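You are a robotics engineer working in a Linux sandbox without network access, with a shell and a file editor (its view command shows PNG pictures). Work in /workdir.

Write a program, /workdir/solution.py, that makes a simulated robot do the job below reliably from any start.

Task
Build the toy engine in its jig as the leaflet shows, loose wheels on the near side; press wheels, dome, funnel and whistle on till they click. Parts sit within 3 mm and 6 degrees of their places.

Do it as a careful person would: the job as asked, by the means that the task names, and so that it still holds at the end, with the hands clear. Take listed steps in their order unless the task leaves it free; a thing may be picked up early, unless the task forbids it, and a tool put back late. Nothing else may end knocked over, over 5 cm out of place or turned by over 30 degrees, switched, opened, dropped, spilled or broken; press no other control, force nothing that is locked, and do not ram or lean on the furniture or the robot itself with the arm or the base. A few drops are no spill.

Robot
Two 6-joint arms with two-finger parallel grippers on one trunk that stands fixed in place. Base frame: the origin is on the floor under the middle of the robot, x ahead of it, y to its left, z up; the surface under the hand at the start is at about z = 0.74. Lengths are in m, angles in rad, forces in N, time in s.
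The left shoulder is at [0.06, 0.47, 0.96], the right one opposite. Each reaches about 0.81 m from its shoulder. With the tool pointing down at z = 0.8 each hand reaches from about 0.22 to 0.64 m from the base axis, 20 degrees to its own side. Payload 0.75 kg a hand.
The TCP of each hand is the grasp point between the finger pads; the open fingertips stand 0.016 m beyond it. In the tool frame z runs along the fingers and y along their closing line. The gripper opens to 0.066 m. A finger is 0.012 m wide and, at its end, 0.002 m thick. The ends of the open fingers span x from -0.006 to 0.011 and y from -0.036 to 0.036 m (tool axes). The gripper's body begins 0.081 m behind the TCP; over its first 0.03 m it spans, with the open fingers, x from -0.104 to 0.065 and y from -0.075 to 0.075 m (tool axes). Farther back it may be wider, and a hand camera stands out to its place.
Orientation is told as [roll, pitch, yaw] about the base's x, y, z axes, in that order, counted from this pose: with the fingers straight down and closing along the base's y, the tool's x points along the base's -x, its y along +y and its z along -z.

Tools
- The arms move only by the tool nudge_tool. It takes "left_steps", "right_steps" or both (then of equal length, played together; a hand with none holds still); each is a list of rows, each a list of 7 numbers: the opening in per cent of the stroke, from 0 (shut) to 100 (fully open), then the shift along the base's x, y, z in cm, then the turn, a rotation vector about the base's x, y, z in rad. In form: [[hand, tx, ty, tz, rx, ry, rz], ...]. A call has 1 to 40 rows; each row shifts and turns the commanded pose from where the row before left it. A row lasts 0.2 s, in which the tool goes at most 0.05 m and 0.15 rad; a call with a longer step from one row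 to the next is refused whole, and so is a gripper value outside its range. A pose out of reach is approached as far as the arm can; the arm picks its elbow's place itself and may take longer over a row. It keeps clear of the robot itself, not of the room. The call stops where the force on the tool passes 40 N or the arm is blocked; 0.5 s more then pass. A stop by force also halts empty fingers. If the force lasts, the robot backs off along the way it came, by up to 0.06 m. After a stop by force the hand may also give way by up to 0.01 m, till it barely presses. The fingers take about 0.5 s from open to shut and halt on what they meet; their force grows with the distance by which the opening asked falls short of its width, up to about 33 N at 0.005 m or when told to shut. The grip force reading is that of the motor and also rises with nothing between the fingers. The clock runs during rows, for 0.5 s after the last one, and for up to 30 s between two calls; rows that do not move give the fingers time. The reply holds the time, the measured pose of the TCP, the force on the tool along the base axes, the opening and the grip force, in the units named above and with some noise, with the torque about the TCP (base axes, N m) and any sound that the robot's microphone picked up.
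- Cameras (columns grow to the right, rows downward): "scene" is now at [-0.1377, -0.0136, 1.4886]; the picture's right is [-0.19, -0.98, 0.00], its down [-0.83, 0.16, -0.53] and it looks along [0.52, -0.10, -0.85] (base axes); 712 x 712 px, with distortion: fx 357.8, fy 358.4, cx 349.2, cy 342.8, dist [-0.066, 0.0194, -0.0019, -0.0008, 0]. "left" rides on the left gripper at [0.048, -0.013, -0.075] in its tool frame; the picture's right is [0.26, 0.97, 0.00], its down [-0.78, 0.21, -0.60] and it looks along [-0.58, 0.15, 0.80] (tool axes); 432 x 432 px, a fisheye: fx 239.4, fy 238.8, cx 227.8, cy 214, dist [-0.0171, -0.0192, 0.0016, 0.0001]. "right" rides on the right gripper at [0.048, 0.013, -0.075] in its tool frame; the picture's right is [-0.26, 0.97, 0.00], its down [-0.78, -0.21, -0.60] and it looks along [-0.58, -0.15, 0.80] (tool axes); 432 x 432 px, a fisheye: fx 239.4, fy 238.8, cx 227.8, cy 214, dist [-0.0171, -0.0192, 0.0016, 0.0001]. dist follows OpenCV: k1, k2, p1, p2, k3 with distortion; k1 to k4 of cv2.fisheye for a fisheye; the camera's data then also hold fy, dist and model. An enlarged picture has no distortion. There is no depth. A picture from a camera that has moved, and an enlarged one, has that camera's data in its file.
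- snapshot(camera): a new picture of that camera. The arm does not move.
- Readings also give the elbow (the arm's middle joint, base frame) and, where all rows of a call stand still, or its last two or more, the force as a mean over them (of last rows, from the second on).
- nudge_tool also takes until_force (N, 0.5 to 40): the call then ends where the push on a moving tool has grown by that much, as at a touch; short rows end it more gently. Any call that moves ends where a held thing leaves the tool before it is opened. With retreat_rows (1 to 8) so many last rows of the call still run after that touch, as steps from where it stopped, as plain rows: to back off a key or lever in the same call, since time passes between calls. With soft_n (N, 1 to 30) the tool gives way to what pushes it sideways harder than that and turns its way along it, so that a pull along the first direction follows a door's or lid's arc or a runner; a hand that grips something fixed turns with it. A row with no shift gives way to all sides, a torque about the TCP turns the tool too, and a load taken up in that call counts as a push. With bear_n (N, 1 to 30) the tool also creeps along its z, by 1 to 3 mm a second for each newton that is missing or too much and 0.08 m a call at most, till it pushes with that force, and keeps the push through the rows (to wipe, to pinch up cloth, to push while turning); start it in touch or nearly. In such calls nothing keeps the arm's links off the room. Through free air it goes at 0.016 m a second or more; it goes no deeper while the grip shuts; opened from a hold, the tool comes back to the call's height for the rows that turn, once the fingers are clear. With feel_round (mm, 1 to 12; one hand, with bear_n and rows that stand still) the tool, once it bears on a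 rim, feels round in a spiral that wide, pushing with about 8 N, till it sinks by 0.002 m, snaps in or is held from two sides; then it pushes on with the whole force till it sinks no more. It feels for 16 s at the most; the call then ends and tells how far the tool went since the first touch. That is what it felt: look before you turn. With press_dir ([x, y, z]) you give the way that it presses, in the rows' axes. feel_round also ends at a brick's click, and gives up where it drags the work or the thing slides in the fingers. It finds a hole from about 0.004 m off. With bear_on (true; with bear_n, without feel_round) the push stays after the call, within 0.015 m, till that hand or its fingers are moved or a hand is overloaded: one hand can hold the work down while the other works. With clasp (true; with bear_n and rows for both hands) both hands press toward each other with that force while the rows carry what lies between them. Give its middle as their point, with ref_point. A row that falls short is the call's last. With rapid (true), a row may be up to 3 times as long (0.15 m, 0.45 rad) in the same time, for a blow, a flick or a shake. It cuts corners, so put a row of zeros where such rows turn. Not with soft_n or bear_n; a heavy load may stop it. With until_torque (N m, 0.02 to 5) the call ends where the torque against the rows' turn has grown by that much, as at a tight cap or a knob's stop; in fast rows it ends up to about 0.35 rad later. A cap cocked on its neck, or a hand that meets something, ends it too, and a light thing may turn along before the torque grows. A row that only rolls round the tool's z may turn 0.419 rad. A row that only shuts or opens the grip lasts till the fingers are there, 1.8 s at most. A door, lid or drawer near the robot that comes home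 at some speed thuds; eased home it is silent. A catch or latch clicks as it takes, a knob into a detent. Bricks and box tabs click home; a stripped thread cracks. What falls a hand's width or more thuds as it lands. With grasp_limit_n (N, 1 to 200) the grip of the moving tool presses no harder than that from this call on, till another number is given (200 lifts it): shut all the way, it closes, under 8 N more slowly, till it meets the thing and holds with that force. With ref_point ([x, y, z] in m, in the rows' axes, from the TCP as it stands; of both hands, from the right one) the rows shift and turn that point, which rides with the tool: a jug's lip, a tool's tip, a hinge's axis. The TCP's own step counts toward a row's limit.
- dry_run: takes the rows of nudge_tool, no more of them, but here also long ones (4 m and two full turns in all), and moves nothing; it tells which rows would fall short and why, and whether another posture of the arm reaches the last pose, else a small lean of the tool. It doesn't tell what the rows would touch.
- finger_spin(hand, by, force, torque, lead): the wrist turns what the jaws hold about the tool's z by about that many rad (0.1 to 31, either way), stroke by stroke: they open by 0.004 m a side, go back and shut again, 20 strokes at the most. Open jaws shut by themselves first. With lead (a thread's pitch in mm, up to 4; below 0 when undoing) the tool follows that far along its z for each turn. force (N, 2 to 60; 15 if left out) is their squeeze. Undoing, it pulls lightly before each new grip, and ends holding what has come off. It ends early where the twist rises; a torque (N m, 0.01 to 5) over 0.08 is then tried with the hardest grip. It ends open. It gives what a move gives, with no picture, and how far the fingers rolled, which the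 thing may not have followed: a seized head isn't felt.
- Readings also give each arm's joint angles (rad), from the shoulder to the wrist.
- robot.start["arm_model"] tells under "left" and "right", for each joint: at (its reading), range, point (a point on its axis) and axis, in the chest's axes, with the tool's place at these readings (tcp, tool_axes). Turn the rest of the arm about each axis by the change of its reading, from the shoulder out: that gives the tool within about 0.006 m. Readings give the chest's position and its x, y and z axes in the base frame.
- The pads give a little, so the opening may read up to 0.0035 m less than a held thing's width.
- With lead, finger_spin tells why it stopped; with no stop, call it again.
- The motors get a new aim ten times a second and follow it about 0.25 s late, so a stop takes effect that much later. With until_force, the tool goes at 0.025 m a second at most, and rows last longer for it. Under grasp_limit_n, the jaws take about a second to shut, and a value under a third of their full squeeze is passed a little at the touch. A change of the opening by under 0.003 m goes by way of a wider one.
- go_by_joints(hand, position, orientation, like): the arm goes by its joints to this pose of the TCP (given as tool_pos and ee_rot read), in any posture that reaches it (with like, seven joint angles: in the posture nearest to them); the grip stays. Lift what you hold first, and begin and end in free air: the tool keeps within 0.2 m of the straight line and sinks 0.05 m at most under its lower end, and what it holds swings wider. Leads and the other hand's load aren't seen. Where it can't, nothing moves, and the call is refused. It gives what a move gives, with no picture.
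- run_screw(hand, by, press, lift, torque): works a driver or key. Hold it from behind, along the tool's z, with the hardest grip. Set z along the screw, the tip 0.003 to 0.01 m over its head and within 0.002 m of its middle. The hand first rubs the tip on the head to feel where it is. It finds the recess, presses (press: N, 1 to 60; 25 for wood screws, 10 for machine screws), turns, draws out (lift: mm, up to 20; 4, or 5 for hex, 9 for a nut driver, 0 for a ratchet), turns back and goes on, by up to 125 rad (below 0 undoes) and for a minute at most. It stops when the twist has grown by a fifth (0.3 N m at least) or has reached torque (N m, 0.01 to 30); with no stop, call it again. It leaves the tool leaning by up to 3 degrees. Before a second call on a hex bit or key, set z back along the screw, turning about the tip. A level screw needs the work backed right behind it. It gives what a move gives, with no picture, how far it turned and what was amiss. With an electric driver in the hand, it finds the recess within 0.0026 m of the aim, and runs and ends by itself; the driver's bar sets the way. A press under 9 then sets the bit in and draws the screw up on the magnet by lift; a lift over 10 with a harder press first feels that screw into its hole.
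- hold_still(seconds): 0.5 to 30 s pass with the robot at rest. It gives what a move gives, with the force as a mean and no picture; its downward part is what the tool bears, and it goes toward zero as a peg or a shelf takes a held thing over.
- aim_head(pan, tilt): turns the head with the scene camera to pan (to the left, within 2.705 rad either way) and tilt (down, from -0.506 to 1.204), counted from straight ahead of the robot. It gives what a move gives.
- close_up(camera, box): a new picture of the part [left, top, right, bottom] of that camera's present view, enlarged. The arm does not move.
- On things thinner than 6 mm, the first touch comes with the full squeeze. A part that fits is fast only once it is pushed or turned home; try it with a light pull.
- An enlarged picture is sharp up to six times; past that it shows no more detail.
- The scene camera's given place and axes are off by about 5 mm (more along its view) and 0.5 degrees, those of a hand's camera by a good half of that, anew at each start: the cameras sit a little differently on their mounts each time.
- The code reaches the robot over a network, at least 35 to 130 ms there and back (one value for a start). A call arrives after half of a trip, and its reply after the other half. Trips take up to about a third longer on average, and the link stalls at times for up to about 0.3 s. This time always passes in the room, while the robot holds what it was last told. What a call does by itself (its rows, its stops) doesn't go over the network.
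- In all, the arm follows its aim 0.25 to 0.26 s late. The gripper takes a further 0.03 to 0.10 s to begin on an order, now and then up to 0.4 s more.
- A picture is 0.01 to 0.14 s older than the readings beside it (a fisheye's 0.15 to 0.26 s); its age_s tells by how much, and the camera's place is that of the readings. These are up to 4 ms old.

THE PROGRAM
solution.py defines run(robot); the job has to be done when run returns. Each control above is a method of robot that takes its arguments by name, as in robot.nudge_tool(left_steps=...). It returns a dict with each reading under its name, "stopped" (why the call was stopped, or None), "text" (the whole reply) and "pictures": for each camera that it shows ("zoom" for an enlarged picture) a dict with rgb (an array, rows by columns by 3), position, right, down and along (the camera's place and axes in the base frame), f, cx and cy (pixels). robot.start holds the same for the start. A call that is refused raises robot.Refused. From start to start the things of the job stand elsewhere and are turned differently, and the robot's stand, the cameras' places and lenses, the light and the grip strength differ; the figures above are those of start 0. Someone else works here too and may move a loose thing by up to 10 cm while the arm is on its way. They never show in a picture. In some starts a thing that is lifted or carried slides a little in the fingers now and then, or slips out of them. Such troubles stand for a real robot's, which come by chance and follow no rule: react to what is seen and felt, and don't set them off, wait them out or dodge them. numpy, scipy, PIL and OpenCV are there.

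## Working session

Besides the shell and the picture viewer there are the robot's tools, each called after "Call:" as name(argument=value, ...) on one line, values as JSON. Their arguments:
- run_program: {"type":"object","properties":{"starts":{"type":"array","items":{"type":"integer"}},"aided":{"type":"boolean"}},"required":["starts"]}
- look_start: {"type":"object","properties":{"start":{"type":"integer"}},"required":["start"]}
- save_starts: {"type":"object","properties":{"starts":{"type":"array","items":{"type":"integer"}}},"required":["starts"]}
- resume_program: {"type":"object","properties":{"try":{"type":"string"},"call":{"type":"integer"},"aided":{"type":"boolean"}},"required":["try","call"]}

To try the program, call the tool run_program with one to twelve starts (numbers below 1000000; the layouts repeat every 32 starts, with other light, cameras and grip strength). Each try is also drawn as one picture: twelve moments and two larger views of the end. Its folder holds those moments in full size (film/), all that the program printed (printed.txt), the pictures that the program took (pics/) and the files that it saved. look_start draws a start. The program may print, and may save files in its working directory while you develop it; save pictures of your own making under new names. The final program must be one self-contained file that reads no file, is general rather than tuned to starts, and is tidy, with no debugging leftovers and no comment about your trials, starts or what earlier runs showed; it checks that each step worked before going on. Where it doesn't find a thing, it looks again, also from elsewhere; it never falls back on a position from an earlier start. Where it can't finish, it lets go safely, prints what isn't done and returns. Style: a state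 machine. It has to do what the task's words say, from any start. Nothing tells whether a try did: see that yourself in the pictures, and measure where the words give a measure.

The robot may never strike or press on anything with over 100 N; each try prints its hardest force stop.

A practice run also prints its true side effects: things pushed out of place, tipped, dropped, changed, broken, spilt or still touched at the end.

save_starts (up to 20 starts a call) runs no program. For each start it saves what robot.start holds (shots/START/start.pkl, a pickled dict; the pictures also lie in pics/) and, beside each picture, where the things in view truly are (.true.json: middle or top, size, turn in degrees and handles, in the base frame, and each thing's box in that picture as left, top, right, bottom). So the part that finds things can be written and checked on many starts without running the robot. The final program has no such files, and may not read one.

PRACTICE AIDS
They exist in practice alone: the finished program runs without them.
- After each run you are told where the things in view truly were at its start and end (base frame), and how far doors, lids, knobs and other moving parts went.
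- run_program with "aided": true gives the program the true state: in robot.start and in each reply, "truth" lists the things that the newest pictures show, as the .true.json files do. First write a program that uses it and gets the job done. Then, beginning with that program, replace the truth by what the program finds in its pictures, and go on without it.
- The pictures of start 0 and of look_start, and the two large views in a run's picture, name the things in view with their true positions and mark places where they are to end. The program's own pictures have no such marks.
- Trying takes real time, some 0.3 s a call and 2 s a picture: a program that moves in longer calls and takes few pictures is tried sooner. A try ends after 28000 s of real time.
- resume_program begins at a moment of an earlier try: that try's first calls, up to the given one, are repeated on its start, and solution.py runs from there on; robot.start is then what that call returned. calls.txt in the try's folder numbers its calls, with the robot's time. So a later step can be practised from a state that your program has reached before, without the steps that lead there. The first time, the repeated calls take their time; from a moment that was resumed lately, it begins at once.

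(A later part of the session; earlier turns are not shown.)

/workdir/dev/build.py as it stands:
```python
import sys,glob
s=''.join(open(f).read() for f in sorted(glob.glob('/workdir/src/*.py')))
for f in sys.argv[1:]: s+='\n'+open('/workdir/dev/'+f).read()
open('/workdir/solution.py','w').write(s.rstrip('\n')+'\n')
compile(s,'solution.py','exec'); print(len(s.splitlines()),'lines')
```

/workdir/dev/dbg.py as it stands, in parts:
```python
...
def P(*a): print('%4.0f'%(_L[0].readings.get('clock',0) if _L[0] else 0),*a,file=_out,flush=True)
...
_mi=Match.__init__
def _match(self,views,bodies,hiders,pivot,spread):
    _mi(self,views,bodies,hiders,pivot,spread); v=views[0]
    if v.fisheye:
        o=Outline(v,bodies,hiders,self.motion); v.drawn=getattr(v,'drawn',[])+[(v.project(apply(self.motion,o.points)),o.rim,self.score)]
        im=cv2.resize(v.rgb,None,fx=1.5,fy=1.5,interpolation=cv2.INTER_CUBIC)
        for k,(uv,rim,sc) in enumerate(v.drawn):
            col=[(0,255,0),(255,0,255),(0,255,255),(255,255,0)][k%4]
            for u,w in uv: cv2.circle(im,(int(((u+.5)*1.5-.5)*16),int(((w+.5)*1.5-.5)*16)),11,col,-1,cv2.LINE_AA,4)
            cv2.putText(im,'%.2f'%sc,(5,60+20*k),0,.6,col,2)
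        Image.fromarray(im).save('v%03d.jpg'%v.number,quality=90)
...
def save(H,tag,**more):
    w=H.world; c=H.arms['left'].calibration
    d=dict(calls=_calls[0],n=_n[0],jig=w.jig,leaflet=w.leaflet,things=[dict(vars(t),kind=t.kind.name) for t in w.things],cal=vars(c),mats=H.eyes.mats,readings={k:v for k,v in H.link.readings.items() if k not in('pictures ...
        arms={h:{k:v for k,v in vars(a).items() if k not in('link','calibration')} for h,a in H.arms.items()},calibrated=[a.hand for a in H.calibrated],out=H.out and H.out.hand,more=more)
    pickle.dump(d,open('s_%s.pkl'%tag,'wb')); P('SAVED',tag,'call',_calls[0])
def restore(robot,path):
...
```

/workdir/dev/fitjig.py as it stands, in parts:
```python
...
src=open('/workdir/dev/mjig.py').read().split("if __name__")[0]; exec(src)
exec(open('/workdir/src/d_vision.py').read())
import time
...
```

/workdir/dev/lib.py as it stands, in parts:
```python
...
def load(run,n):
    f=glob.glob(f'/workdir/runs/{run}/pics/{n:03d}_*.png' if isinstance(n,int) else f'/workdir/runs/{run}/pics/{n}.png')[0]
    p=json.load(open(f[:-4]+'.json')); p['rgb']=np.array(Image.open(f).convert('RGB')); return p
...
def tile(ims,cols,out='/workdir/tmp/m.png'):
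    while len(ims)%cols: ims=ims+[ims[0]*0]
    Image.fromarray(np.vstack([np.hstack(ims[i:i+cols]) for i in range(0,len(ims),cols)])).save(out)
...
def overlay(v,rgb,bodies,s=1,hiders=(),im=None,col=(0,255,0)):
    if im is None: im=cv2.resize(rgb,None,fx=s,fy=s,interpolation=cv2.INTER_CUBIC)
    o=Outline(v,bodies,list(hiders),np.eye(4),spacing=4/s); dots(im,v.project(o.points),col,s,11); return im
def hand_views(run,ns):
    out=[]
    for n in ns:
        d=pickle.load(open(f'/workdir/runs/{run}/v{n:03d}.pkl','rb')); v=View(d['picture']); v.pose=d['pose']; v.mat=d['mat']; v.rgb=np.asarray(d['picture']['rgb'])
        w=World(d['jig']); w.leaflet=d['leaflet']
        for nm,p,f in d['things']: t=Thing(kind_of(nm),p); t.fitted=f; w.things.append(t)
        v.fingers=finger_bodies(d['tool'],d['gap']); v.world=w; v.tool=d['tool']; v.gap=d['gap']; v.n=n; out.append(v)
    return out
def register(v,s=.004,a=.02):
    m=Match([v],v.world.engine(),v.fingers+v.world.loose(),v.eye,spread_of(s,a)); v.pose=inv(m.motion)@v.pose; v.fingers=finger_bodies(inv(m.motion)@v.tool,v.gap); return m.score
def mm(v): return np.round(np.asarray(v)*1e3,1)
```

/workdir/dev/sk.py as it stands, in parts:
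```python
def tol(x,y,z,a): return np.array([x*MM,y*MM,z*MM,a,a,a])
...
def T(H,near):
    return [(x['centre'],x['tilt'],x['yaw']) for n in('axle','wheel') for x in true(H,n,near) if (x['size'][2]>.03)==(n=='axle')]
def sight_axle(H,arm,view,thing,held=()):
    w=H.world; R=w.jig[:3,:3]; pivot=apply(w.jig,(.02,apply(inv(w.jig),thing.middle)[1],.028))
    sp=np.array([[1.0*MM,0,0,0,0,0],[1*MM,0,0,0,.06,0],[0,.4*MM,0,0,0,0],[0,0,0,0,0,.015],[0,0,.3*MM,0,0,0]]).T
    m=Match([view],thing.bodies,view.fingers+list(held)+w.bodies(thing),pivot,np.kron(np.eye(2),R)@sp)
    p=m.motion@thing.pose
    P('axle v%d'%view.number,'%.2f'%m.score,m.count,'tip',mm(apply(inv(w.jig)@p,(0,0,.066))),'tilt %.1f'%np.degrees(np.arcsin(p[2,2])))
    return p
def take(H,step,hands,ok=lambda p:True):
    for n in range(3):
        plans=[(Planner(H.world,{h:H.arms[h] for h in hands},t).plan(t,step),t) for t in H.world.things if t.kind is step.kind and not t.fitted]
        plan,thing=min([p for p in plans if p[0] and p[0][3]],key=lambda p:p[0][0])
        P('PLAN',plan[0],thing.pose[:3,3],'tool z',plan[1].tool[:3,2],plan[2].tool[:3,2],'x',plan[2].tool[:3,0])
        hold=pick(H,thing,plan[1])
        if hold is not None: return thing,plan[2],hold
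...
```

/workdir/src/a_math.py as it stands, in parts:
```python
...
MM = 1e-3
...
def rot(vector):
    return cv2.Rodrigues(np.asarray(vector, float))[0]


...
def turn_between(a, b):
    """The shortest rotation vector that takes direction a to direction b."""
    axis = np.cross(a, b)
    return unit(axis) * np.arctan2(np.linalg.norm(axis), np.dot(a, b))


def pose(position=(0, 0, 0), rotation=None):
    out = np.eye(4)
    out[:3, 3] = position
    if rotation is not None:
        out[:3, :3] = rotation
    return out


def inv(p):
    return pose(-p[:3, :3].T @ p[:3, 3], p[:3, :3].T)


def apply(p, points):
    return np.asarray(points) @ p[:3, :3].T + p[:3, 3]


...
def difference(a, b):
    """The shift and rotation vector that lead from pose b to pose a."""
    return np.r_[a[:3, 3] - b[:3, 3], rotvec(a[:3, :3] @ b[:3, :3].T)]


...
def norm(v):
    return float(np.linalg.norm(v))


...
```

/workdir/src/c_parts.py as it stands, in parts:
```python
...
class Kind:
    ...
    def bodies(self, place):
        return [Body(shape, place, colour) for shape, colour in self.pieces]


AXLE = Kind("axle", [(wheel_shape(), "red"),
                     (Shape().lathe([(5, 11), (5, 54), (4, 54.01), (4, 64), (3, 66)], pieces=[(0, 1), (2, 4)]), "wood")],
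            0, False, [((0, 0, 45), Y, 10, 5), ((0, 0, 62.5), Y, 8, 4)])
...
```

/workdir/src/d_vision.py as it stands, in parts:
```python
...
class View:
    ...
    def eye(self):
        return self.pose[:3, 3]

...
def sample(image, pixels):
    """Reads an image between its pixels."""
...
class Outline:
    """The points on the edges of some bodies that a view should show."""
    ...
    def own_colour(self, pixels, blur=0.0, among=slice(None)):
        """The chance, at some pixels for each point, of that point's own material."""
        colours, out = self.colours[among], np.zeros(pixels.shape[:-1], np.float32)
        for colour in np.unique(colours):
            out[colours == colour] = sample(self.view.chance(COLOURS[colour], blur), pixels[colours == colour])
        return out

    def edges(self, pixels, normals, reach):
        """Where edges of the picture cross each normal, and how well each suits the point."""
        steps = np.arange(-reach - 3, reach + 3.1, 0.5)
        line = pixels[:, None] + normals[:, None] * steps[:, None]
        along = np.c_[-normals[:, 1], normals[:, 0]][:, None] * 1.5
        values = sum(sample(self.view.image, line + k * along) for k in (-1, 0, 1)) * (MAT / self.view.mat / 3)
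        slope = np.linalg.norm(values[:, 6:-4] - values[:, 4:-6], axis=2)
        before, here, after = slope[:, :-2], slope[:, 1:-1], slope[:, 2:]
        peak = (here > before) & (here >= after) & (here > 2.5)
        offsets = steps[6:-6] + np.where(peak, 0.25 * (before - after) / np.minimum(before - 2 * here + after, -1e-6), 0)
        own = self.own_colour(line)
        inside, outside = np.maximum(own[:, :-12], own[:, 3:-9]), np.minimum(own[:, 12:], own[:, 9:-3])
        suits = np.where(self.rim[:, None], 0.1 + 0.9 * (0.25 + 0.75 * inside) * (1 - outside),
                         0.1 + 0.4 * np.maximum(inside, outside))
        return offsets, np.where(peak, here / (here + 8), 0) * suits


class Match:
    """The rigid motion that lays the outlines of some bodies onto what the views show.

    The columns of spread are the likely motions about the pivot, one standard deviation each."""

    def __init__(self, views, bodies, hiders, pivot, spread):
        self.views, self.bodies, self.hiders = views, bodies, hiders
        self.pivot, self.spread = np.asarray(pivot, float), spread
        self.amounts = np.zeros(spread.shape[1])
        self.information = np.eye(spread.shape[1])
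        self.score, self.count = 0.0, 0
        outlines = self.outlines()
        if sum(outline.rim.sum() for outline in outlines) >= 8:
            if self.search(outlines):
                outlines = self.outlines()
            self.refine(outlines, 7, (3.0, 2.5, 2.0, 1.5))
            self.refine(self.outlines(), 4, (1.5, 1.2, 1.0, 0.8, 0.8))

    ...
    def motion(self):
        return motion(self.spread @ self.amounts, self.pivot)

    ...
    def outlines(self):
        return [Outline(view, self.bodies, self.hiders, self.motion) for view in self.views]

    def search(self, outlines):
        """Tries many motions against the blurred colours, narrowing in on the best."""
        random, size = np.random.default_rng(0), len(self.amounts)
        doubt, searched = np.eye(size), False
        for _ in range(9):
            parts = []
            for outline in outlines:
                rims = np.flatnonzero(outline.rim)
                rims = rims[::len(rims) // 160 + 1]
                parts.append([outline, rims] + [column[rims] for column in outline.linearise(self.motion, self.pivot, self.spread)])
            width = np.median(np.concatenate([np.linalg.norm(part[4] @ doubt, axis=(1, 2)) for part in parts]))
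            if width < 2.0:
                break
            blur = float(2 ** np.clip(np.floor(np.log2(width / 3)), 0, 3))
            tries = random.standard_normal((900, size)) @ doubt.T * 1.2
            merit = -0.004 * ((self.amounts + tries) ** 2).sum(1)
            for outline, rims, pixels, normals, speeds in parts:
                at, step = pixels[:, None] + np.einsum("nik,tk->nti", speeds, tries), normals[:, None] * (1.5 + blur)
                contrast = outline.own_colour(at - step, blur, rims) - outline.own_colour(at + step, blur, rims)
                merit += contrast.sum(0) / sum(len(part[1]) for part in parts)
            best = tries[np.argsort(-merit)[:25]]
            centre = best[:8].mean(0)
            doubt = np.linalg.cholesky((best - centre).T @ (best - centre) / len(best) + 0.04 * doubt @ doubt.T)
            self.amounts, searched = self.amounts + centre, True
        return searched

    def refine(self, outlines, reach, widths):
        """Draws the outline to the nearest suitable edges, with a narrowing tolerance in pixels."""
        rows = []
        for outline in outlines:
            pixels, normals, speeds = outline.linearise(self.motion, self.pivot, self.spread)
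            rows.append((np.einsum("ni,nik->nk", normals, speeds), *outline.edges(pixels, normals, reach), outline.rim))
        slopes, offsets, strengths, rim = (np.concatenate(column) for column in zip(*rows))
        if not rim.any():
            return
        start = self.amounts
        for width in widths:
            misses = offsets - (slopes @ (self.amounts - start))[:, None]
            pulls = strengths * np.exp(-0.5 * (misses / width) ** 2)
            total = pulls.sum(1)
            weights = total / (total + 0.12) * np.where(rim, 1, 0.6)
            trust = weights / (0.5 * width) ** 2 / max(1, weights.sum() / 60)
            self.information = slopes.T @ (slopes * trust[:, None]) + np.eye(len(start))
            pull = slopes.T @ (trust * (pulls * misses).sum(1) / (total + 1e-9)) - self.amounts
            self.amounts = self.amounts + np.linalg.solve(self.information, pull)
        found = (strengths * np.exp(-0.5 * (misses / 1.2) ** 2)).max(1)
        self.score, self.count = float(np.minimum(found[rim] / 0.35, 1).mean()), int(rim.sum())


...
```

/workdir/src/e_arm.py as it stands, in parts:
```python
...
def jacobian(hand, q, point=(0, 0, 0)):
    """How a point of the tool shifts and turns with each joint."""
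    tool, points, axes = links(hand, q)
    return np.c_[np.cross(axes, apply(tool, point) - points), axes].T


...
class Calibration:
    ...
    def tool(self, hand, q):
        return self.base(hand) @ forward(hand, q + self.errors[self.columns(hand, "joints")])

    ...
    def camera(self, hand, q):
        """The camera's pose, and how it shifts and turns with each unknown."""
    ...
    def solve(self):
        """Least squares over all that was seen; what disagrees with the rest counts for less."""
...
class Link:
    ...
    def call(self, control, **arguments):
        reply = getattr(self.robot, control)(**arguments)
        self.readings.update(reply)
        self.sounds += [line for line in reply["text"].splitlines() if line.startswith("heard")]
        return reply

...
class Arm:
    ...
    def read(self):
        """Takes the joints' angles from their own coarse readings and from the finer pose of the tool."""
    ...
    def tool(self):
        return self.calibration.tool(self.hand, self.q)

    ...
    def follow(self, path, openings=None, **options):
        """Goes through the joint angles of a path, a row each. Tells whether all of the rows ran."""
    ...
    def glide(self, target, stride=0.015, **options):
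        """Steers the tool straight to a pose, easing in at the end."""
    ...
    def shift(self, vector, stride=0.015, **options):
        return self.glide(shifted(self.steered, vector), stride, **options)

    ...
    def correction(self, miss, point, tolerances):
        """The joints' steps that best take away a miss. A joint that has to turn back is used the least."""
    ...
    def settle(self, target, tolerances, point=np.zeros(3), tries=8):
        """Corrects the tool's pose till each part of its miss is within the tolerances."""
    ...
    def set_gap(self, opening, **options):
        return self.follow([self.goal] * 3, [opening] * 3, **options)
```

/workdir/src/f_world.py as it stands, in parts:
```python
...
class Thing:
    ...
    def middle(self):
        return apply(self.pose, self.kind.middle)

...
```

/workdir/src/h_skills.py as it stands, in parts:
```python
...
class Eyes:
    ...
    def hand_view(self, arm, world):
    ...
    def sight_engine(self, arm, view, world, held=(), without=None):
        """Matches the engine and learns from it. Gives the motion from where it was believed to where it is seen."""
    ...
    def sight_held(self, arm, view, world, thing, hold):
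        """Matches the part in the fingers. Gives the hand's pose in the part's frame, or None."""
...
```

```bash
cd /workdir && cut -c1-200 runs/017_start5/o.txt | grep -v "locate\|lifted"; tail -5 runs/017_start5/printed.txt
```

```text
  75 PLAN 2.677127982393265 [0.27 0.43 0.74] tool z [-0.69  0.16 -0.71] [ 0.71 -0.   -0.71] x [-0.71  0.   -0.71]
  91 at grasp True [-0.5  0.8 -0.3  3.4 29.2  1. ]
  94 closed gap 6.9 miss [-0.2  1.2 -0.4  3.6 29.2  2.7] 31.1
 104 held v10 True 0.95 [ 0.3  0.2  0.7  5.3  5.3 -0.4] gap 6.9
 104 engine True 0.92 275 [-0.1 -0.2  0.2  1.2 -0.1 -1.4]
 110  adv left 3.8 lag 0.4 miss [-0.4 -0.1 -3.8 -5.1 -3.  -1.2] F [-2.1, 2.8, 2.8] gap 6.9
 110  adv left 1.8 lag 1.4 miss [-0.6  0.2 -1.8 -2.3 -0.6 -0.5] F [-1.4, 1.1, 2.4] gap 6.9
 111  adv left 0.8 lag -0.7 miss [-0.8 -0.1  0.8 -4.9 -1.1  4.4] F [0.5, -0.5, 1.3] gap 6.9
 112  adv left -0.2 lag 0.4 miss [ 0.2 -1.6  0.5 -3.  -1.3 -0.5] F [5.2, -6.9, -6.1] gap 6.9
 113  adv left -0.4 lag 2.2 miss [ 0.4 -1.8  0.4 -2.9 -1.6 -0.1] F [6.4, -7.0, -6.6] gap 6.9
 115 before release [-0.3  0.8 -1.3  6.7 -4.4 -3.6] [([0.429, 0.101, 0.775], 90, -89.0)]
 119 axle v11 0.00 0 tip [-34.  52.  33.] tilt 0.0
 119 after [([0.429, 0.101, 0.774], 86, -70.0)]
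 119 PLAN 2.6686515891301594 [0.23 0.32 0.74] tool z [-0.49  0.51 -0.71] [ 0.71 -0.   -0.71] x [-0.71  0.   -0.71]
 134 at grasp True [ 0.6 -0.5  0.5  9.7  5.   4.1]
 137 closed gap 6.4 miss [-0.3 -0.2  0.1  9.3  5.8  3.8] 31.0
 147 held v14 True 0.92 [-0.8  0.4  0.1  0.3  3.3 -4.2] gap 6.4
 147 engine True 0.88 257 [-0.7 -0.6 -0.   0.9  0.6  2.6]
 152  adv left 5.3 lag 0.4 miss [ 1.3 -0.7 -5.3 -5.2 -3.9  2.1] F [-1.4, 4.5, 2.5] gap 6.5
 152  adv left 2.6 lag 0.6 miss [ 0.5 -0.2 -2.6 -0.3 -1.9  2.4] F [-2.6, 4.5, 1.9] gap 6.5
 153  adv left 1.3 lag 2.4 miss [ 0.3 -0.2 -1.3  3.5 -0.5 -0.2] F [-0.9, 3.1, 2.1] gap 6.5
 154  adv left 1.0 lag -0.8 miss [-1.  -0.8  0.2 -2.6  1.6 -2.3] F [-1.0, 1.2, 1.6] gap 6.5
 155  adv left 0.5 lag 0.7 miss [-0.5 -1.4  0.6 -8.  -2.2 -1. ] F [3.2, -4.4, -4.0] gap 6.5
 156  adv left 0.4 lag 2.6 miss [-0.4 -1.6  0.5 -6.8 -3.4 -2.6] F [4.6, -4.3, -6.1] gap 6.5
 158 before release [-0.6 -0.5 -0.1  4.2 -1.5 -5. ] [([0.429, 0.101, 0.774], 87, -73.0), ([0.428, 0.049, 0.773], 90, -90.0)]
 162 axle v15 0.00 0 tip [-34.   0.  33.] tilt 0.0
 162 after [([0.429, 0.101, 0.774], 86, -70.0), ([0.428, 0.049, 0.774], 88, -88.0)]
 162 PLAN 2.719667651892123 [0.49 0.2  0.74] tool z [-0.19 -0.68 -0.71] [ 0.71 -0.   -0.71] x [-0.71  0.   -0.71]
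 177 at grasp True [-0.1 -0.7  0.6 -4.3 -1.6  3.6]
 179 closed gap 6.6 miss [-0.9 -0.   0.4  0.5 -1.   1.5] 31.2
 190 held v18 True 0.91 [-0.3 -0.3  1.7  4.9  3.4  7.1] gap 6.6
 190 engine True 0.86 252 [-0.3 -0.3 -0.4  1.7  0.1  5.6]
 198  adv left 5.4 lag 1.3 miss [ 0.  -0.4 -5.4 -0.4 -1.7 -1.9] F [-2.8, 2.9, 1.4] gap 6.6
 199  adv left 2.2 lag 1.2 miss [ 0.3 -0.9 -2.2 -4.8 -3.  -0.4] F [-2.1, 4.3, 3.0] gap 6.6
 199  adv left -0.3 lag 1.6 miss [-0.1  0.   0.3 -0.1 -0.5 -1.2] F [-3.3, 6.4, 4.0] gap 6.6
 200  adv left 2.9 lag 0.3 miss [-2.9 -0.4  0.8 -1.  -2.  -3.4] F [3.0, -7.5, -4.9] gap 6.6
 201  adv left 1.3 lag 0.7 miss [-1.3  0.1  0.6 -3.7 -2.4 -2.2] F [3.5, -6.7, -5.0] gap 6.6
 202  adv left 0.7 lag 2.1 miss [-0.7 -1.   0.5 -5.3 -2.9 -2.7] F [5.3, -8.5, -5.2] gap 6.6
 204 before release [-0.7 -1.  -0.3  2.  -2.6 -1.7] [([0.429, 0.049, 0.774], 88, -88.0), ([0.428, -0.002, 0.773], 90, -90.0)]
 208 axle v19 0.00 0 tip [-34. -52.  33.] tilt 0.0
 208 after [([0.429, 0.049, 0.774], 88, -88.0), ([0.429, -0.003, 0.774], 88, -86.0)]
 208 SAVED axles call 138
 208 PLAN 3.2047551291719794 [0.39 0.38 0.74] tool z [-0.55  0.17 -0.82] [ 0.82 -0.   -0.57] x [-0.57  0.   -0.82]
 231 at grasp True [ 0.1  0.2 -0.1 -0.3  1.5  1.5]
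 233 closed gap 40.8 miss [ 1.9 -0.2  0.3 -5.  -7.7  0.8] 31.2
 244 held 22 [ 1.1 -0.   0.8 -1.1 14.1  6.8]
 244 axle v22 0.00 0 tip [-34.   0.  33.] tilt 0.0
 244 [([0.429, 0.101, 0.775], 85, -68.0), ([0.429, 0.049, 0.774], 88, -88.0)]
 244 SAVED wheel call 154
```

```bash
cd /workdir && cat > tmp/t.py <<'E'
exec(open('/workdir/dev/lib.py').read())
vs=hand_views('017_start5',(19,22))
tile([cv2.resize(v.rgb[20:280,90:350],None,fx=2.4,fy=2.4,interpolation=cv2.INTER_CUBIC) for v in vs],2)
E
python3 tmp/t.py
```

```text
(no output)
```

View /workdir/tmp/m.png

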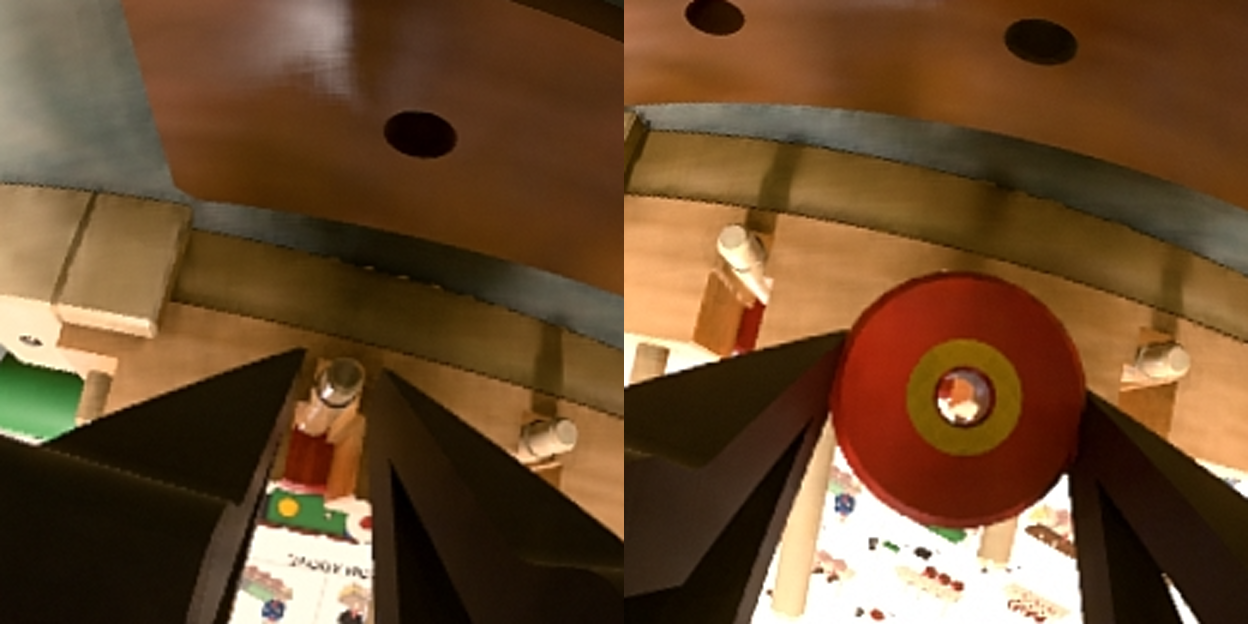

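```bash
cd /workdir && python3 - <<'E'
s=open('src/d_vision.py').read()
s=s.replace('''    def edges(self, pixels, normals, reach):''','''    def contrast(self, pixels, normals, blur, among):
        """How well the two sides of each point differ: by its material on a rim, else by any colour."""
        inner, outer = pixels - normals * (1.5 + blur), pixels + normals * (1.5 + blur)
        if self.rim[among].all():
            return self.own_colour(inner, blur, among) - self.own_colour(outer, blur, among)
        step = np.linalg.norm(sample(self.view.image, pixels - normals * 1.2) - sample(self.view.image, pixels + normals * 1.2), axis=-1)
        return step / (step + 25)

    def edges(self, pixels, normals, reach):''')
s=s.replace('''    The columns of spread are the likely motions about the pivot, one standard deviation each."""

    def __init__(self, views, bodies, hiders, pivot, spread):
        self.views, self.bodies, self.hiders = views, bodies, hiders
''','''    The columns of spread are the likely motions about the pivot, one standard deviation each.
    Rims lead the match, unless it is plain: then all edges count, as for wood in front of wood."""

    def __init__(self, views, bodies, hiders, pivot, spread, plain=False):
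        self.views, self.bodies, self.hiders, self.plain = views, bodies, hiders, plain
''')
s=s.replace("if sum(outline.rim.sum() for outline in outlines) >= 8:","if sum(self.leading(outline).sum() for outline in outlines) >= 8:")
s=s.replace("self.refine(outlines, 7, (3.0, 2.5, 2.0, 1.5))","self.refine(outlines, 7, (1.5, 1.2) if plain else (3.0, 2.5, 2.0, 1.5))")
s=s.replace('''        return [Outline(view, self.bodies, self.hiders, self.motion) for view in self.views]
''','''        return [Outline(view, self.bodies, self.hiders, self.motion, 2.0 if self.plain else 4.0) for view in self.views]

    def leading(self, outline):
        return outline.rim | self.plain
''')
s=s.replace("rims = np.flatnonzero(outline.rim)\n","rims = np.flatnonzero(self.leading(outline))\n")
s=s.replace("if width < 2.0:","if width < (0.8 if self.plain else 2.0):")
s=s.replace('''                at, step = pixels[:, None] + np.einsum("nik,tk->nti", speeds, tries), normals[:, None] * (1.5 + blur)
                contrast = outline.own_colour(at - step, blur, rims) - outline.own_colour(at + step, blur, rims)
''','''                contrast = outline.contrast(pixels[:, None] + np.einsum("nik,tk->nti", speeds, tries), normals[:, None], blur, rims)
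''')
s=s.replace("*outline.edges(pixels, normals, reach), outline.rim))","*outline.edges(pixels, normals, reach), self.leading(outline)))")
open('src/d_vision.py','w').write(s)
s=open('dev/dbg.py').read()
s=s.replace("def _match(self,views,bodies,hiders,pivot,spread):\n    _mi(self,views,bodies,hiders,pivot,spread)","def _match(self,views,bodies,hiders,pivot,spread,plain=False):\n    _mi(self,views,bodies,hiders,pivot,spread,plain)")
open('dev/dbg.py','w').write(s)
s=open('dev/sk.py').read()
s=s.replace("np.kron(np.eye(2),R)@sp)","np.kron(np.eye(2),R)@sp,True)")
open('dev/sk.py','w').write(s)
E
cat > tmp/t.py <<'E'
exec(open('/workdir/dev/lib.py').read())
ims=[]
for v in hand_views('017_start5',(11,15,19,22)):
    register(v,.001,.005); w=v.world; im=cv2.resize(v.rgb,None,fx=3,fy=3,interpolation=cv2.INTER_CUBIC)
    for th in [t for t in w.things if t.fitted]:
        y=apply(inv(w.jig),th.middle)[1]; pivot=apply(w.jig,(.02,y,.028))
        sp=np.array([[.7*MM,0,0,0,0,0],[1*MM,0,0,0,.05,0],[0,.4*MM,0,0,0,0],[0,0,0,0,0,.015],[0,0,.2*MM,0,0,0]]).T
        p0=motion(sp[:,1]*1.2,pivot)@th.pose
        m=Match([v],AXLE.bodies(p0),v.fingers+w.bodies(th),pivot,sp,True); p=m.motion@p0
        print(v.n,round(y*1e3),'%.2f'%m.score,m.count,mm(apply(inv(w.jig)@p,(0,0,.066))),'%.1f'%np.degrees(np.arcsin(p[2,2])))
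        overlay(v,v.rgb,AXLE.bodies(p),3,v.fingers+w.bodies(th),im)
    ims.append(im[240:690,300:1200])
tile(ims[2:],1)
E
python3 tmp/t.py
```

```text
11 52 0.81 111 [-33.3  51.9  36.4] 4.6
15 52 0.74 55 [-32.2  53.1  36.5] 3.8
15 0 0.78 114 [-34.8  -0.4  34.7] 2.7
19 52 0.71 59 [-32.4  52.9  37.2] 4.6
19 -52 0.75 115 [-34.2 -52.3  34.5] 1.9
19 0 0.71 45 [-30.5  -1.1  38.8] 6.2
22 52 0.68 62 [-29.2  50.8  40. ] 7.7
22 -52 0.75 85 [-32.9 -53.   34.5] 1.9
22 0 0.10 97 [-29.2  -0.5  42. ] 10.2
```

View /workdir/tmp/m.png

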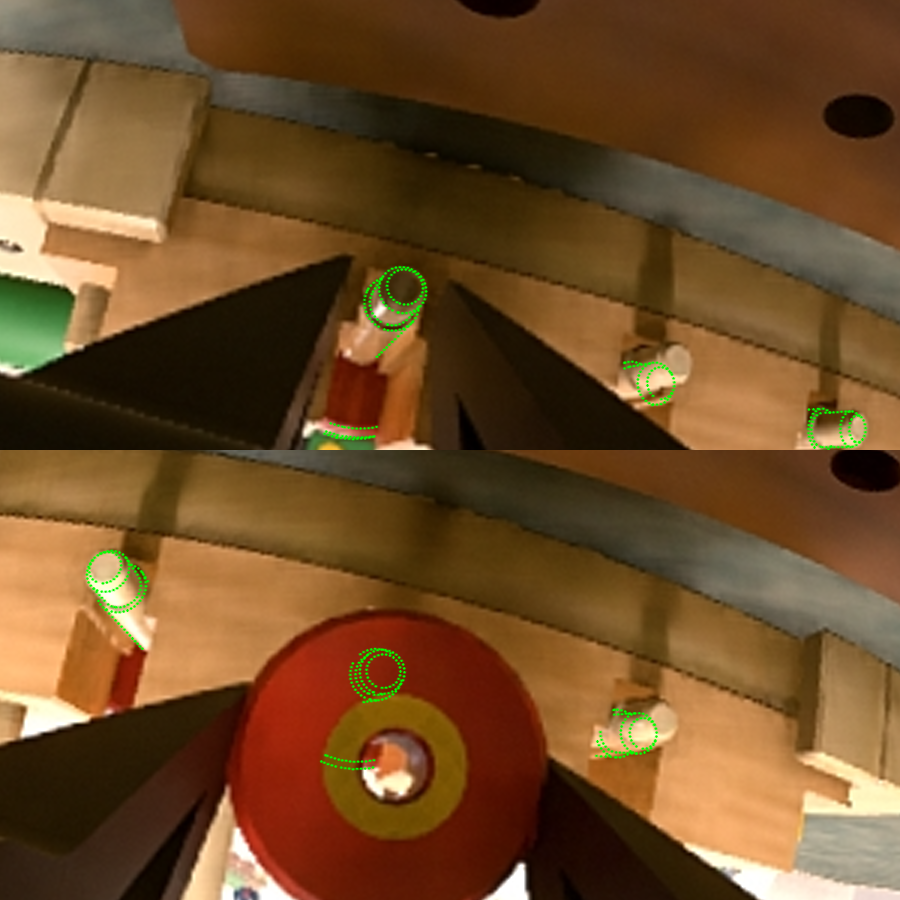

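```bash
cd /workdir && sed -i 's|return step / (step + 25)|return step / (step + 12)|' src/d_vision.py && python3 - <<'E'
s=open('/workdir/dev/sk.py').read()
a=s.index('def sight_axle'); b=s.index('def take')
s=s[:a]+'''def sight_axle(H,arm,view,thing,held=(),tilt=.05):
    w=H.world; R=w.jig[:3,:3]; pivot=apply(w.jig,(.02,apply(inv(w.jig),thing.middle)[1],.028))
    sp=np.array([[.5*MM,0,0,0,0,0],[tilt*.015,0,0,0,tilt,0],[0,.3*MM,0,0,0,0],[0,0,0,0,0,.01],[0,0,.2*MM,0,0,0]]).T
    m=Match([view],thing.bodies,view.fingers+list(held)+w.bodies(thing),pivot,np.kron(np.eye(2),R)@sp,True)
    p=m.motion@thing.pose
    P('axle v%d'%view.number,'%.2f'%m.score,m.count,'tip',mm(apply(inv(w.jig)@p,(0,0,.066))),'tilt %.1f'%np.degrees(np.arcsin(p[2,2])))
    return p
'''+s[b:]
s+='''
def steer(H,a,target,pt,tolr,tag=''):
    miss=a.miss(target,pt); a.follow([a.goal+a.correction(miss,pt,tolr)]); return a.miss(target,pt)
def thread(H,a,thing,ax,seat,hold):
    world,eyes=H.world,H.eyes
    side=np.sign((a.calibration.camera(a.hand,a.q)[0][:3,3]-a.tool[:3,3])[1])
    a.glide(pose(-X*.025+Z*.015+Y*-.036*side)@seat@hold)
    view=eyes.hand_view(a,world); new=eyes.sight_held(a,view,world,thing,hold); P('held',view.number,mm(difference(inv(new),inv(hold)))); hold=new
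    held=thing.kind.bodies(a.tool@inv(hold)); fix=eyes.sight_engine(a,view,world,held,thing); ax.pose=sight_axle(H,a,view,ax,held,.03); P(T(H,ax.middle))
    d=ax.pose[:3,2]; tip=apply(ax.pose,(0,0,.066)); s=np.sign(seat[:3,2]@d); inner=Z*(0 if s>0 else .012)
    R=rot(turn_between(seat[:3,2]*s,d))@seat[:3,:3]; mouth=pose(tip-R@inner-Z*.0005,R); pt=apply(inv(hold),inner)
    at=lambda h: pose(d*h)@mouth@hold
    a.glide(at(.012)); a.settle(at(.008),tol(2,1,1,.015),pt,4)
    h=.008
    for n in range(22):
        m=steer(H,a,at(h-.002),pt,tol(.6,.2,.2,.005)); m=a.miss(at(0),pt); h=-m[:3]@d; lat=m[:3]+d*h
        H.link.call('snapshot',camera='left') if h<.002 else 0
        P(' h',mm(h),'lat',mm(lat[1:]),'ang',mm(m[4:]),[x for x in T(H,ax.middle) if abs(x[0][1]-ax.middle[1]+.013)<.02] if h<.002 else '')
        if .0005<h<.003 and norm(lat)>.0008: h+=.002
        if h<-.0105: break
    return hold,mouth
'''
open('/workdir/dev/sk.py','w').write(s)
E
cat > dev/e14.py <<'E'
def run(robot):
    link,arms,eyes,world,H,m=restore(robot,'/workdir/runs/017_start5/s_wheel.pkl'); a=arms['left']
    thing,ax=world.things[m['wheel']],world.things[m['axle']]
    ax.pose=motion(np.array([.0005,0,0,0,.04,0]),apply(world.jig,(.02,0,.028)))@ax.pose
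    hold,mouth=thread(H,a,thing,ax,m['seat'],m['hold']); save(H,'threaded',hold=hold,seat=m['seat'],wheel=m['wheel'],axle=m['axle'])
    a.glide(pose(X*-.0015)@m['seat']@hold); a.set_gap(.05); a.shift(-a.tool[:3,2]*.03); link.call('snapshot',camera='left'); P(T(H,ax.middle))
    thing.fitted=True; thing.pose=m['seat']; save(H,'released',wheel=m['wheel'],axle=m['axle'])
E
python3 dev/build.py dbg.py sk.py e14.py
```

```text
1639 lines
```

Call:
resume_program(try="017_start5", call=154, aided=true)

```text
start 5: the program ran to its end; ended at 263 s after 28 calls; force stops 0; side effects: none; picture: runs/018_start5/film.png
truly, at the start (base frame, m): wheeled axle middle [0.278, 0.414, 0.773], turned -28.0 degrees; walnut keeper middle [0.596, 0.196, 0.749], turned 84.0 degrees; wheeled axle middle [0.232, 0.303, 0.773], turned -97.0 degrees; walnut keeper middle [0.347, 0.292, 0.749], turned 25.0 degrees; wheeled axle middle [0.498, 0.184, 0.773], turned 42.0 degrees; walnut keeper middle [0.247, 0.163, 0.749], turned -153.0 degrees; yellow buffer beam middle [0.595, 0.28, 0.75], turned 6.0 degrees; yellow buffer beam middle [0.255, 0.096, 0.75], turned -30.0 degrees; walnut footplate middle [0.34, 0.071, 0.745], turned -83.0 degrees; green boiler middle [0.58, -0.105, 0.762], turned -90.0 degrees; black smokebox middle [0.313, -0.252, 0.762], turned -66.0 degrees; blue cab middle [0.429, -0.333, 0.773], turned -97.0 degrees; white cab roof middle [0.565, 0.077, 0.745], turned 39.0 degrees; loose red wheel middle [0.422, 0.281, 0.746], turned -44.0 degrees; loose red wheel middle [0.397, 0.362, 0.746], turned 59.0 degrees; loose red wheel middle [0.257, 0.495, 0.746], turned 179.0 degrees
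truly, at the end (base frame, m): wheeled axle middle [0.43, 0.101, 0.775], turned -62.0 degrees; walnut keeper middle [0.596, 0.196, 0.749], turned 84.0 degrees; wheeled axle middle [0.499, 0.052, 0.773], turned -57.0 degrees; walnut keeper middle [0.347, 0.292, 0.749], turned 25.0 degrees; wheeled axle middle [0.429, -0.003, 0.774], turned -83.0 degrees; walnut keeper middle [0.247, 0.163, 0.749], turned -153.0 degrees; yellow buffer beam middle [0.595, 0.28, 0.75], turned 6.0 degrees; yellow buffer beam middle [0.255, 0.096, 0.75], turned -30.0 degrees; walnut footplate middle [0.34, 0.071, 0.745], turned -83.0 degrees; green boiler middle [0.58, -0.105, 0.762], turned -90.0 degrees; black smokebox middle [0.313, -0.252, 0.762], turned -66.0 degrees; blue cab middle [0.429, -0.333, 0.773], turned -97.0 degrees; white cab roof middle [0.565, 0.077, 0.745], turned 39.0 degrees; loose red wheel middle [0.422, 0.281, 0.746], turned -44.0 degrees; loose red wheel middle [0.402, 0.046, 0.761], turned 85.0 degrees; loose red wheel middle [0.257, 0.495, 0.746], turned 179.0 degrees
```

```bash
cd /workdir && cut -c1-200 runs/018_start5/o.txt; tail -5 runs/018_start5/printed.txt
```

```text
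 246 held 23 [ 1.5  0.2  1.3 -7.3  0.6 -7.6]
 246 axle v23 0.88 56 tip [-32.9  -0.7  36.2] tilt 3.4
 246 [([0.43, 0.101, 0.775], 85, -67.0), ([0.429, 0.049, 0.774], 87, -88.0)]
 251  h 6.4 lat [-0.6  0.2] ang [-3.1 -4.3] 
 252  h 5.1 lat [-0.8  0.7] ang [-2.2 -5.6] 
 253  h 2.3 lat [-0.4  0.2] ang [6.9 1.7] 
 254  h 0.8 lat [-0.2  0.4] ang [3.9 2. ] [([0.429, 0.049, 0.774], 87, -88.0), ([0.39, 0.049, 0.775], 87, 89.0)]
 255  h -1.0 lat [-0.8  1.1] ang [-1.3  0.1] [([0.431, 0.049, 0.774], 87, -89.0), ([0.392, 0.049, 0.775], 87, 89.0)]
 255  h -3.5 lat [ 0.  -0.5] ang [ 0.9 -0.5] [([0.433, 0.049, 0.774], 85, -87.0), ([0.395, 0.049, 0.776], 87, 89.0)]
 256  h -5.2 lat [ 0.1 -0.6] ang [ 1.6 -3.1] [([0.435, 0.049, 0.774], 84, -86.0), ([0.396, 0.048, 0.776], 87, 89.0)]
 257  h -7.6 lat [ 1.  -0.7] ang [3.7 0.3] [([0.399, 0.047, 0.776], 87, 89.0)]
 258  h -9.3 lat [ 0.7 -0. ] ang [4.2 2.2] [([0.4, 0.048, 0.775], 87, 89.0)]
 259  h -11.3 lat [-0.6  0.4] ang [3.8 2.8] [([0.402, 0.049, 0.775], 87, 89.0)]
 259 SAVED threaded call 178
 263 [([0.43, 0.101, 0.775], 84, -62.0), ([0.402, 0.046, 0.761], 90, 85.0)]
 263 SAVED released call 182
```

```bash
cd /workdir && cat > dev/e15.py <<'E'
def run(robot):
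    link,arms,eyes,world,H,m=restore(robot,'/workdir/runs/017_start5/s_wheel.pkl'); a=arms['left']
    a.shift(-X*.03+Z*.01); log=[]
    def rec(tag): log.append((tag,a.goal.copy(),a.q.copy(),a.aim.copy(),np.array(link.readings['left_joint angles']),np.array(link.readings['left_tool_pos'])))
    for j in range(6):
        for s in (1,-1):
            for n in range(12):
                d=np.zeros(6); d[j]=s*.0016; a.follow([a.goal+d]); rec(('single',j,s))
    for step in (.002,.004):
      for rep in range(3):
        a.shift(-X*.012); J=jacobian('left',a.q,(0,0,.012))[:3,:3]; d=np.r_[np.linalg.solve(J,X*step),0,0,0]
        for n in range(int(.016/step)): a.follow([a.goal+d]); rec(('three',step,rep))
        a.shift(-X*.004)
    pickle.dump(log,open('log.pkl','wb'))
E
python3 dev/build.py dbg.py sk.py e15.py
```

```text
1646 lines
```

Call:
resume_program(try="017_start5", call=154, aided=true)

```text
start 5: the program ran to its end; ended at 398 s after 193 calls; force stops 0; side effects: en wheel2 is still touched; picture: runs/019_start5/film.png
truly, at the start (base frame, m): wheeled axle middle [0.278, 0.414, 0.773], turned -28.0 degrees; walnut keeper middle [0.596, 0.196, 0.749], turned 84.0 degrees; wheeled axle middle [0.232, 0.303, 0.773], turned -97.0 degrees; walnut keeper middle [0.347, 0.292, 0.749], turned 25.0 degrees; wheeled axle middle [0.498, 0.184, 0.773], turned 42.0 degrees; walnut keeper middle [0.247, 0.163, 0.749], turned -153.0 degrees; yellow buffer beam middle [0.595, 0.28, 0.75], turned 6.0 degrees; yellow buffer beam middle [0.255, 0.096, 0.75], turned -30.0 degrees; walnut footplate middle [0.34, 0.071, 0.745], turned -83.0 degrees; green boiler middle [0.58, -0.105, 0.762], turned -90.0 degrees; black smokebox middle [0.313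, -0.252, 0.762], turned -66.0 degrees; blue cab middle [0.429, -0.333, 0.773], turned -97.0 degrees; white cab roof middle [0.565, 0.077, 0.745], turned 39.0 degrees; loose red wheel middle [0.422, 0.281, 0.746], turned -44.0 degrees; loose red wheel middle [0.397, 0.362, 0.746], turned 59.0 degrees; loose red wheel middle [0.257, 0.495, 0.746], turned 179.0 degrees
truly, at the end (base frame, m): wheeled axle middle [0.43, 0.101, 0.775], turned -67.0 degrees; walnut keeper middle [0.596, 0.196, 0.749], turned 84.0 degrees; wheeled axle middle [0.429, 0.049, 0.774], turned -88.0 degrees; walnut keeper middle [0.347, 0.292, 0.749], turned 25.0 degrees; wheeled axle middle [0.429, -0.003, 0.774], turned -86.0 degrees; walnut keeper middle [0.247, 0.163, 0.749], turned -153.0 degrees; yellow buffer beam middle [0.595, 0.28, 0.75], turned 6.0 degrees; yellow buffer beam middle [0.255, 0.096, 0.75], turned -30.0 degrees; walnut footplate middle [0.34, 0.071, 0.745], turned -83.0 degrees; green boiler middle [0.58, -0.105, 0.762], turned -90.0 degrees; black smokebox middle [0.313, -0.252, 0.762], turned -66.0 degrees; blue cab middle [0.429, -0.333, 0.773], turned -97.0 degrees; white cab roof middle [0.565, 0.077, 0.745], turned 39.0 degrees; loose red wheel middle [0.422, 0.281, 0.746], turned -44.0 degrees; loose red wheel middle [0.344, 0.051, 0.809], turned 102.0 degrees; loose red wheel middle [0.257, 0.495, 0.746], turned 179.0 degrees
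```

```bash
cd /workdir && cat > tmp/t.py <<'E'
exec(open('/workdir/dev/lib.py').read())
np.set_printoptions(precision=1,suppress=True,linewidth=200)
log=pickle.load(open('runs/019_start5/log.pkl','rb'))
print('q',log[0][1])
for tag,g in itertools.groupby(enumerate(log),key=lambda r:r[1][0]):
    g=list(g); i0=g[0][0]; Q=np.array([r[2] for _,r in g]); Gl=np.array([r[1] for _,r in g]); prev=log[max(i0-1,0)][2]
    if tag[0]=='single':
        j=tag[1]; dq=np.diff(np.r_[[prev],Q],axis=0)*1e3; print(tag[1:],'dq',dq[:,j],'others',np.abs(np.delete(dq,j,1)).max(0))
    else:
        Pt=np.array([r[5] for _,r in g]); d=np.diff(Pt,axis=0)*1e3; print(tag[1:],'dx',d[:,0],'dy',d[:,1],'dz',d[:,2]); print('      dq',*np.diff(Q,axis=0).T[:3]*1e3,np.diff(Gl,axis=0)[0,:3]*1e3,np.abs(np.diff(Q,axis=0)[:,3:]).max(0)*1e3)
E
python3 tmp/t.py
```

```text
q [-1.3  0.7  1.7  1.3  1.  -2.2]
(0, 1) dq [0.  1.1 1.4 1.6 2.7 1.  0.7 0.2 4.5 1.7 2.2 1.3] others [1.1 1.9 1.6 2.2 3.7]
(0, -1) dq [-1.2 -0.2 -0.5 -1.9 -4.1 -1.7 -1.8 -1.3 -1.9 -0.2 -0.4 -3.2] others [1.  3.9 4.6 2.7 6.8]
(1, 1) dq [ 5.8  4.6  1.2  0.5 -0.1  2.1  0.7  5.6  0.   0.9  1.   3.7] others [ 0.8  2.5 11.4  1.3 10.5]
(1, -1) dq [-0.2 -0.5 -0.  -1.4 -5.5 -0.2 -1.4 -6.4 -1.  -0.7 -0.4 -0.4] others [0.2 0.5 5.3 3.5 5.8]
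(2, 1) dq [-0.8  0.2  0.   1.6  0.2 -0.2  0.5  1.4  7.6  1.8 -0.1  0. ] others [0.4 2.  6.2 1.6 5.1]
(2, -1) dq [-1.3 -0.4 -5.5  0.4 -0.1 -0.6 -0.  -7.4 -0.6 -2.  -3.6 -0.6] others [ 0.4  0.8  5.5  1.  12.3]
(3, 1) dq [-0.1 -0.2  4.   3.2  0.   0.  -0.3  3.8  0.   0.1 11.9  0. ] others [ 1.   0.7  1.   2.  11. ]
(3, -1) dq [-2.5 -2.2 -0.   0.  -3.8  0.  -0.  -7.2 -1.9 -0.   0.   0. ] others [0.5 0.8 0.8 2.  2.1]
(4, 1) dq [ 1.4 -0.3  0.3  0.   4.9  0.2  0.2 -0.   3.7  7.7  0.2  0.2] others [0.3 0.9 1.4 2.3 8. ]
(4, -1) dq [-0.2 -8.5 -0.   0.   1.3 -9.5  0.1  0.   0.   0.  -0.1  0.1] others [0.2 0.6 0.6 1.9 2.1]
(5, 1) dq [12.2  0.1  1.8 -0.2  3.3  1.8  0.  -0.   0.  -0.   0.   0. ] others [0.6 0.2 0.6 4.9 3.4]
(5, -1) dq [ -0.    0.1   0.    0.    0.   -0.2   0.   -0.  -15.8   7.    0.2 -14.2] others [0.4 0.7 2.9 6.8 2.8]
(0.002, 0) dx [1.2 2.3 0.8 2.  2.8 2.7 1. ] dy [-1.   1.3  0.1  0.1  0.3 -0.6 -0.9] dz [-0.8 -0.1 -0.7 -0.3  0.8  0.5 -0.2]
      dq [2.8 5.4 1.  3.9 5.4 6.2 0.5] [ 4.3  0.4  4.1  3.1 -0.2  1.   5.8] [-8.1 -0.5 -3.9 -4.6 -0.2 -6.1 -9.4] [ 4.1  2.2 -4.2] [ 7.5  5.5 10.5]
(0.002, 1) dx [2.1 1.5 2.3 2.  1.6 1.5 3.1] dy [ 1.2  0.   0.9  0.3 -1.9  0.   0.9] dz [-0.1  0.4 -0.5 -0.2  0.8  0.3  0.2]
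      dq [5.  2.4 5.6 5.2 1.6 3.  6. ] [0.8 1.3 1.6 0.3 4.4 0.9 2.2] [ -0.6  -3.4  -1.7  -1.7 -11.   -3.2  -4.1] [ 4.1  2.2 -4.3] [1.3 3.9 5.7]
(0.002, 2) dx [2.1 1.6 0.4 3.5 1.3 1.2 1.9] dy [ 0.8 -0.9  0.   1.7  0.6 -0.3  0.2] dz [-1.4 -1.1  0.1 -0.3 -0.1  0.6  0.1]
      dq [4.7 2.2 0.9 8.5 3.5 2.4 3.8] [ 4.4  7.4  0.4  0.2 -0.2  0.2  1.9] [-2.7 -9.1 -1.3 -0.4  0.1 -3.  -3.3] [ 4.1  2.2 -4.3] [1.7 2.9 5.9]
(0.004, 0) dx [3.8 3.5 4.3] dy [-0.2 -0.6 -0.2] dz [1.3 0.5 0. ]
      dq [7.6 7.2 8.1] [2.5 4.1 5.5] [-11.8 -10.3 -10.5] [ 8.3  4.3 -8.6] [5.9 4.1 7.1]
(0.004, 1) dx [3.  4.9 4.6] dy [-1.1  1.4 -0.1] dz [ 0.7 -0.1  1.3]
      dq [ 5.  10.5 10.3] [4.7 2.2 1.8] [-11.8  -3.3 -11.3] [ 8.3  4.3 -8.7] [4.1 3.7 9.9]
(0.004, 2) dx [3.  3.8 3.6] dy [-2.5  0.8  0.6] dz [1.  0.2 0.9]
      dq [4.8 8.1 7.4] [5.1 2.7 2.9] [-14.5  -5.8  -9.4] [ 8.3  4.3 -8.8] [3.1 4.1 4.1]
```

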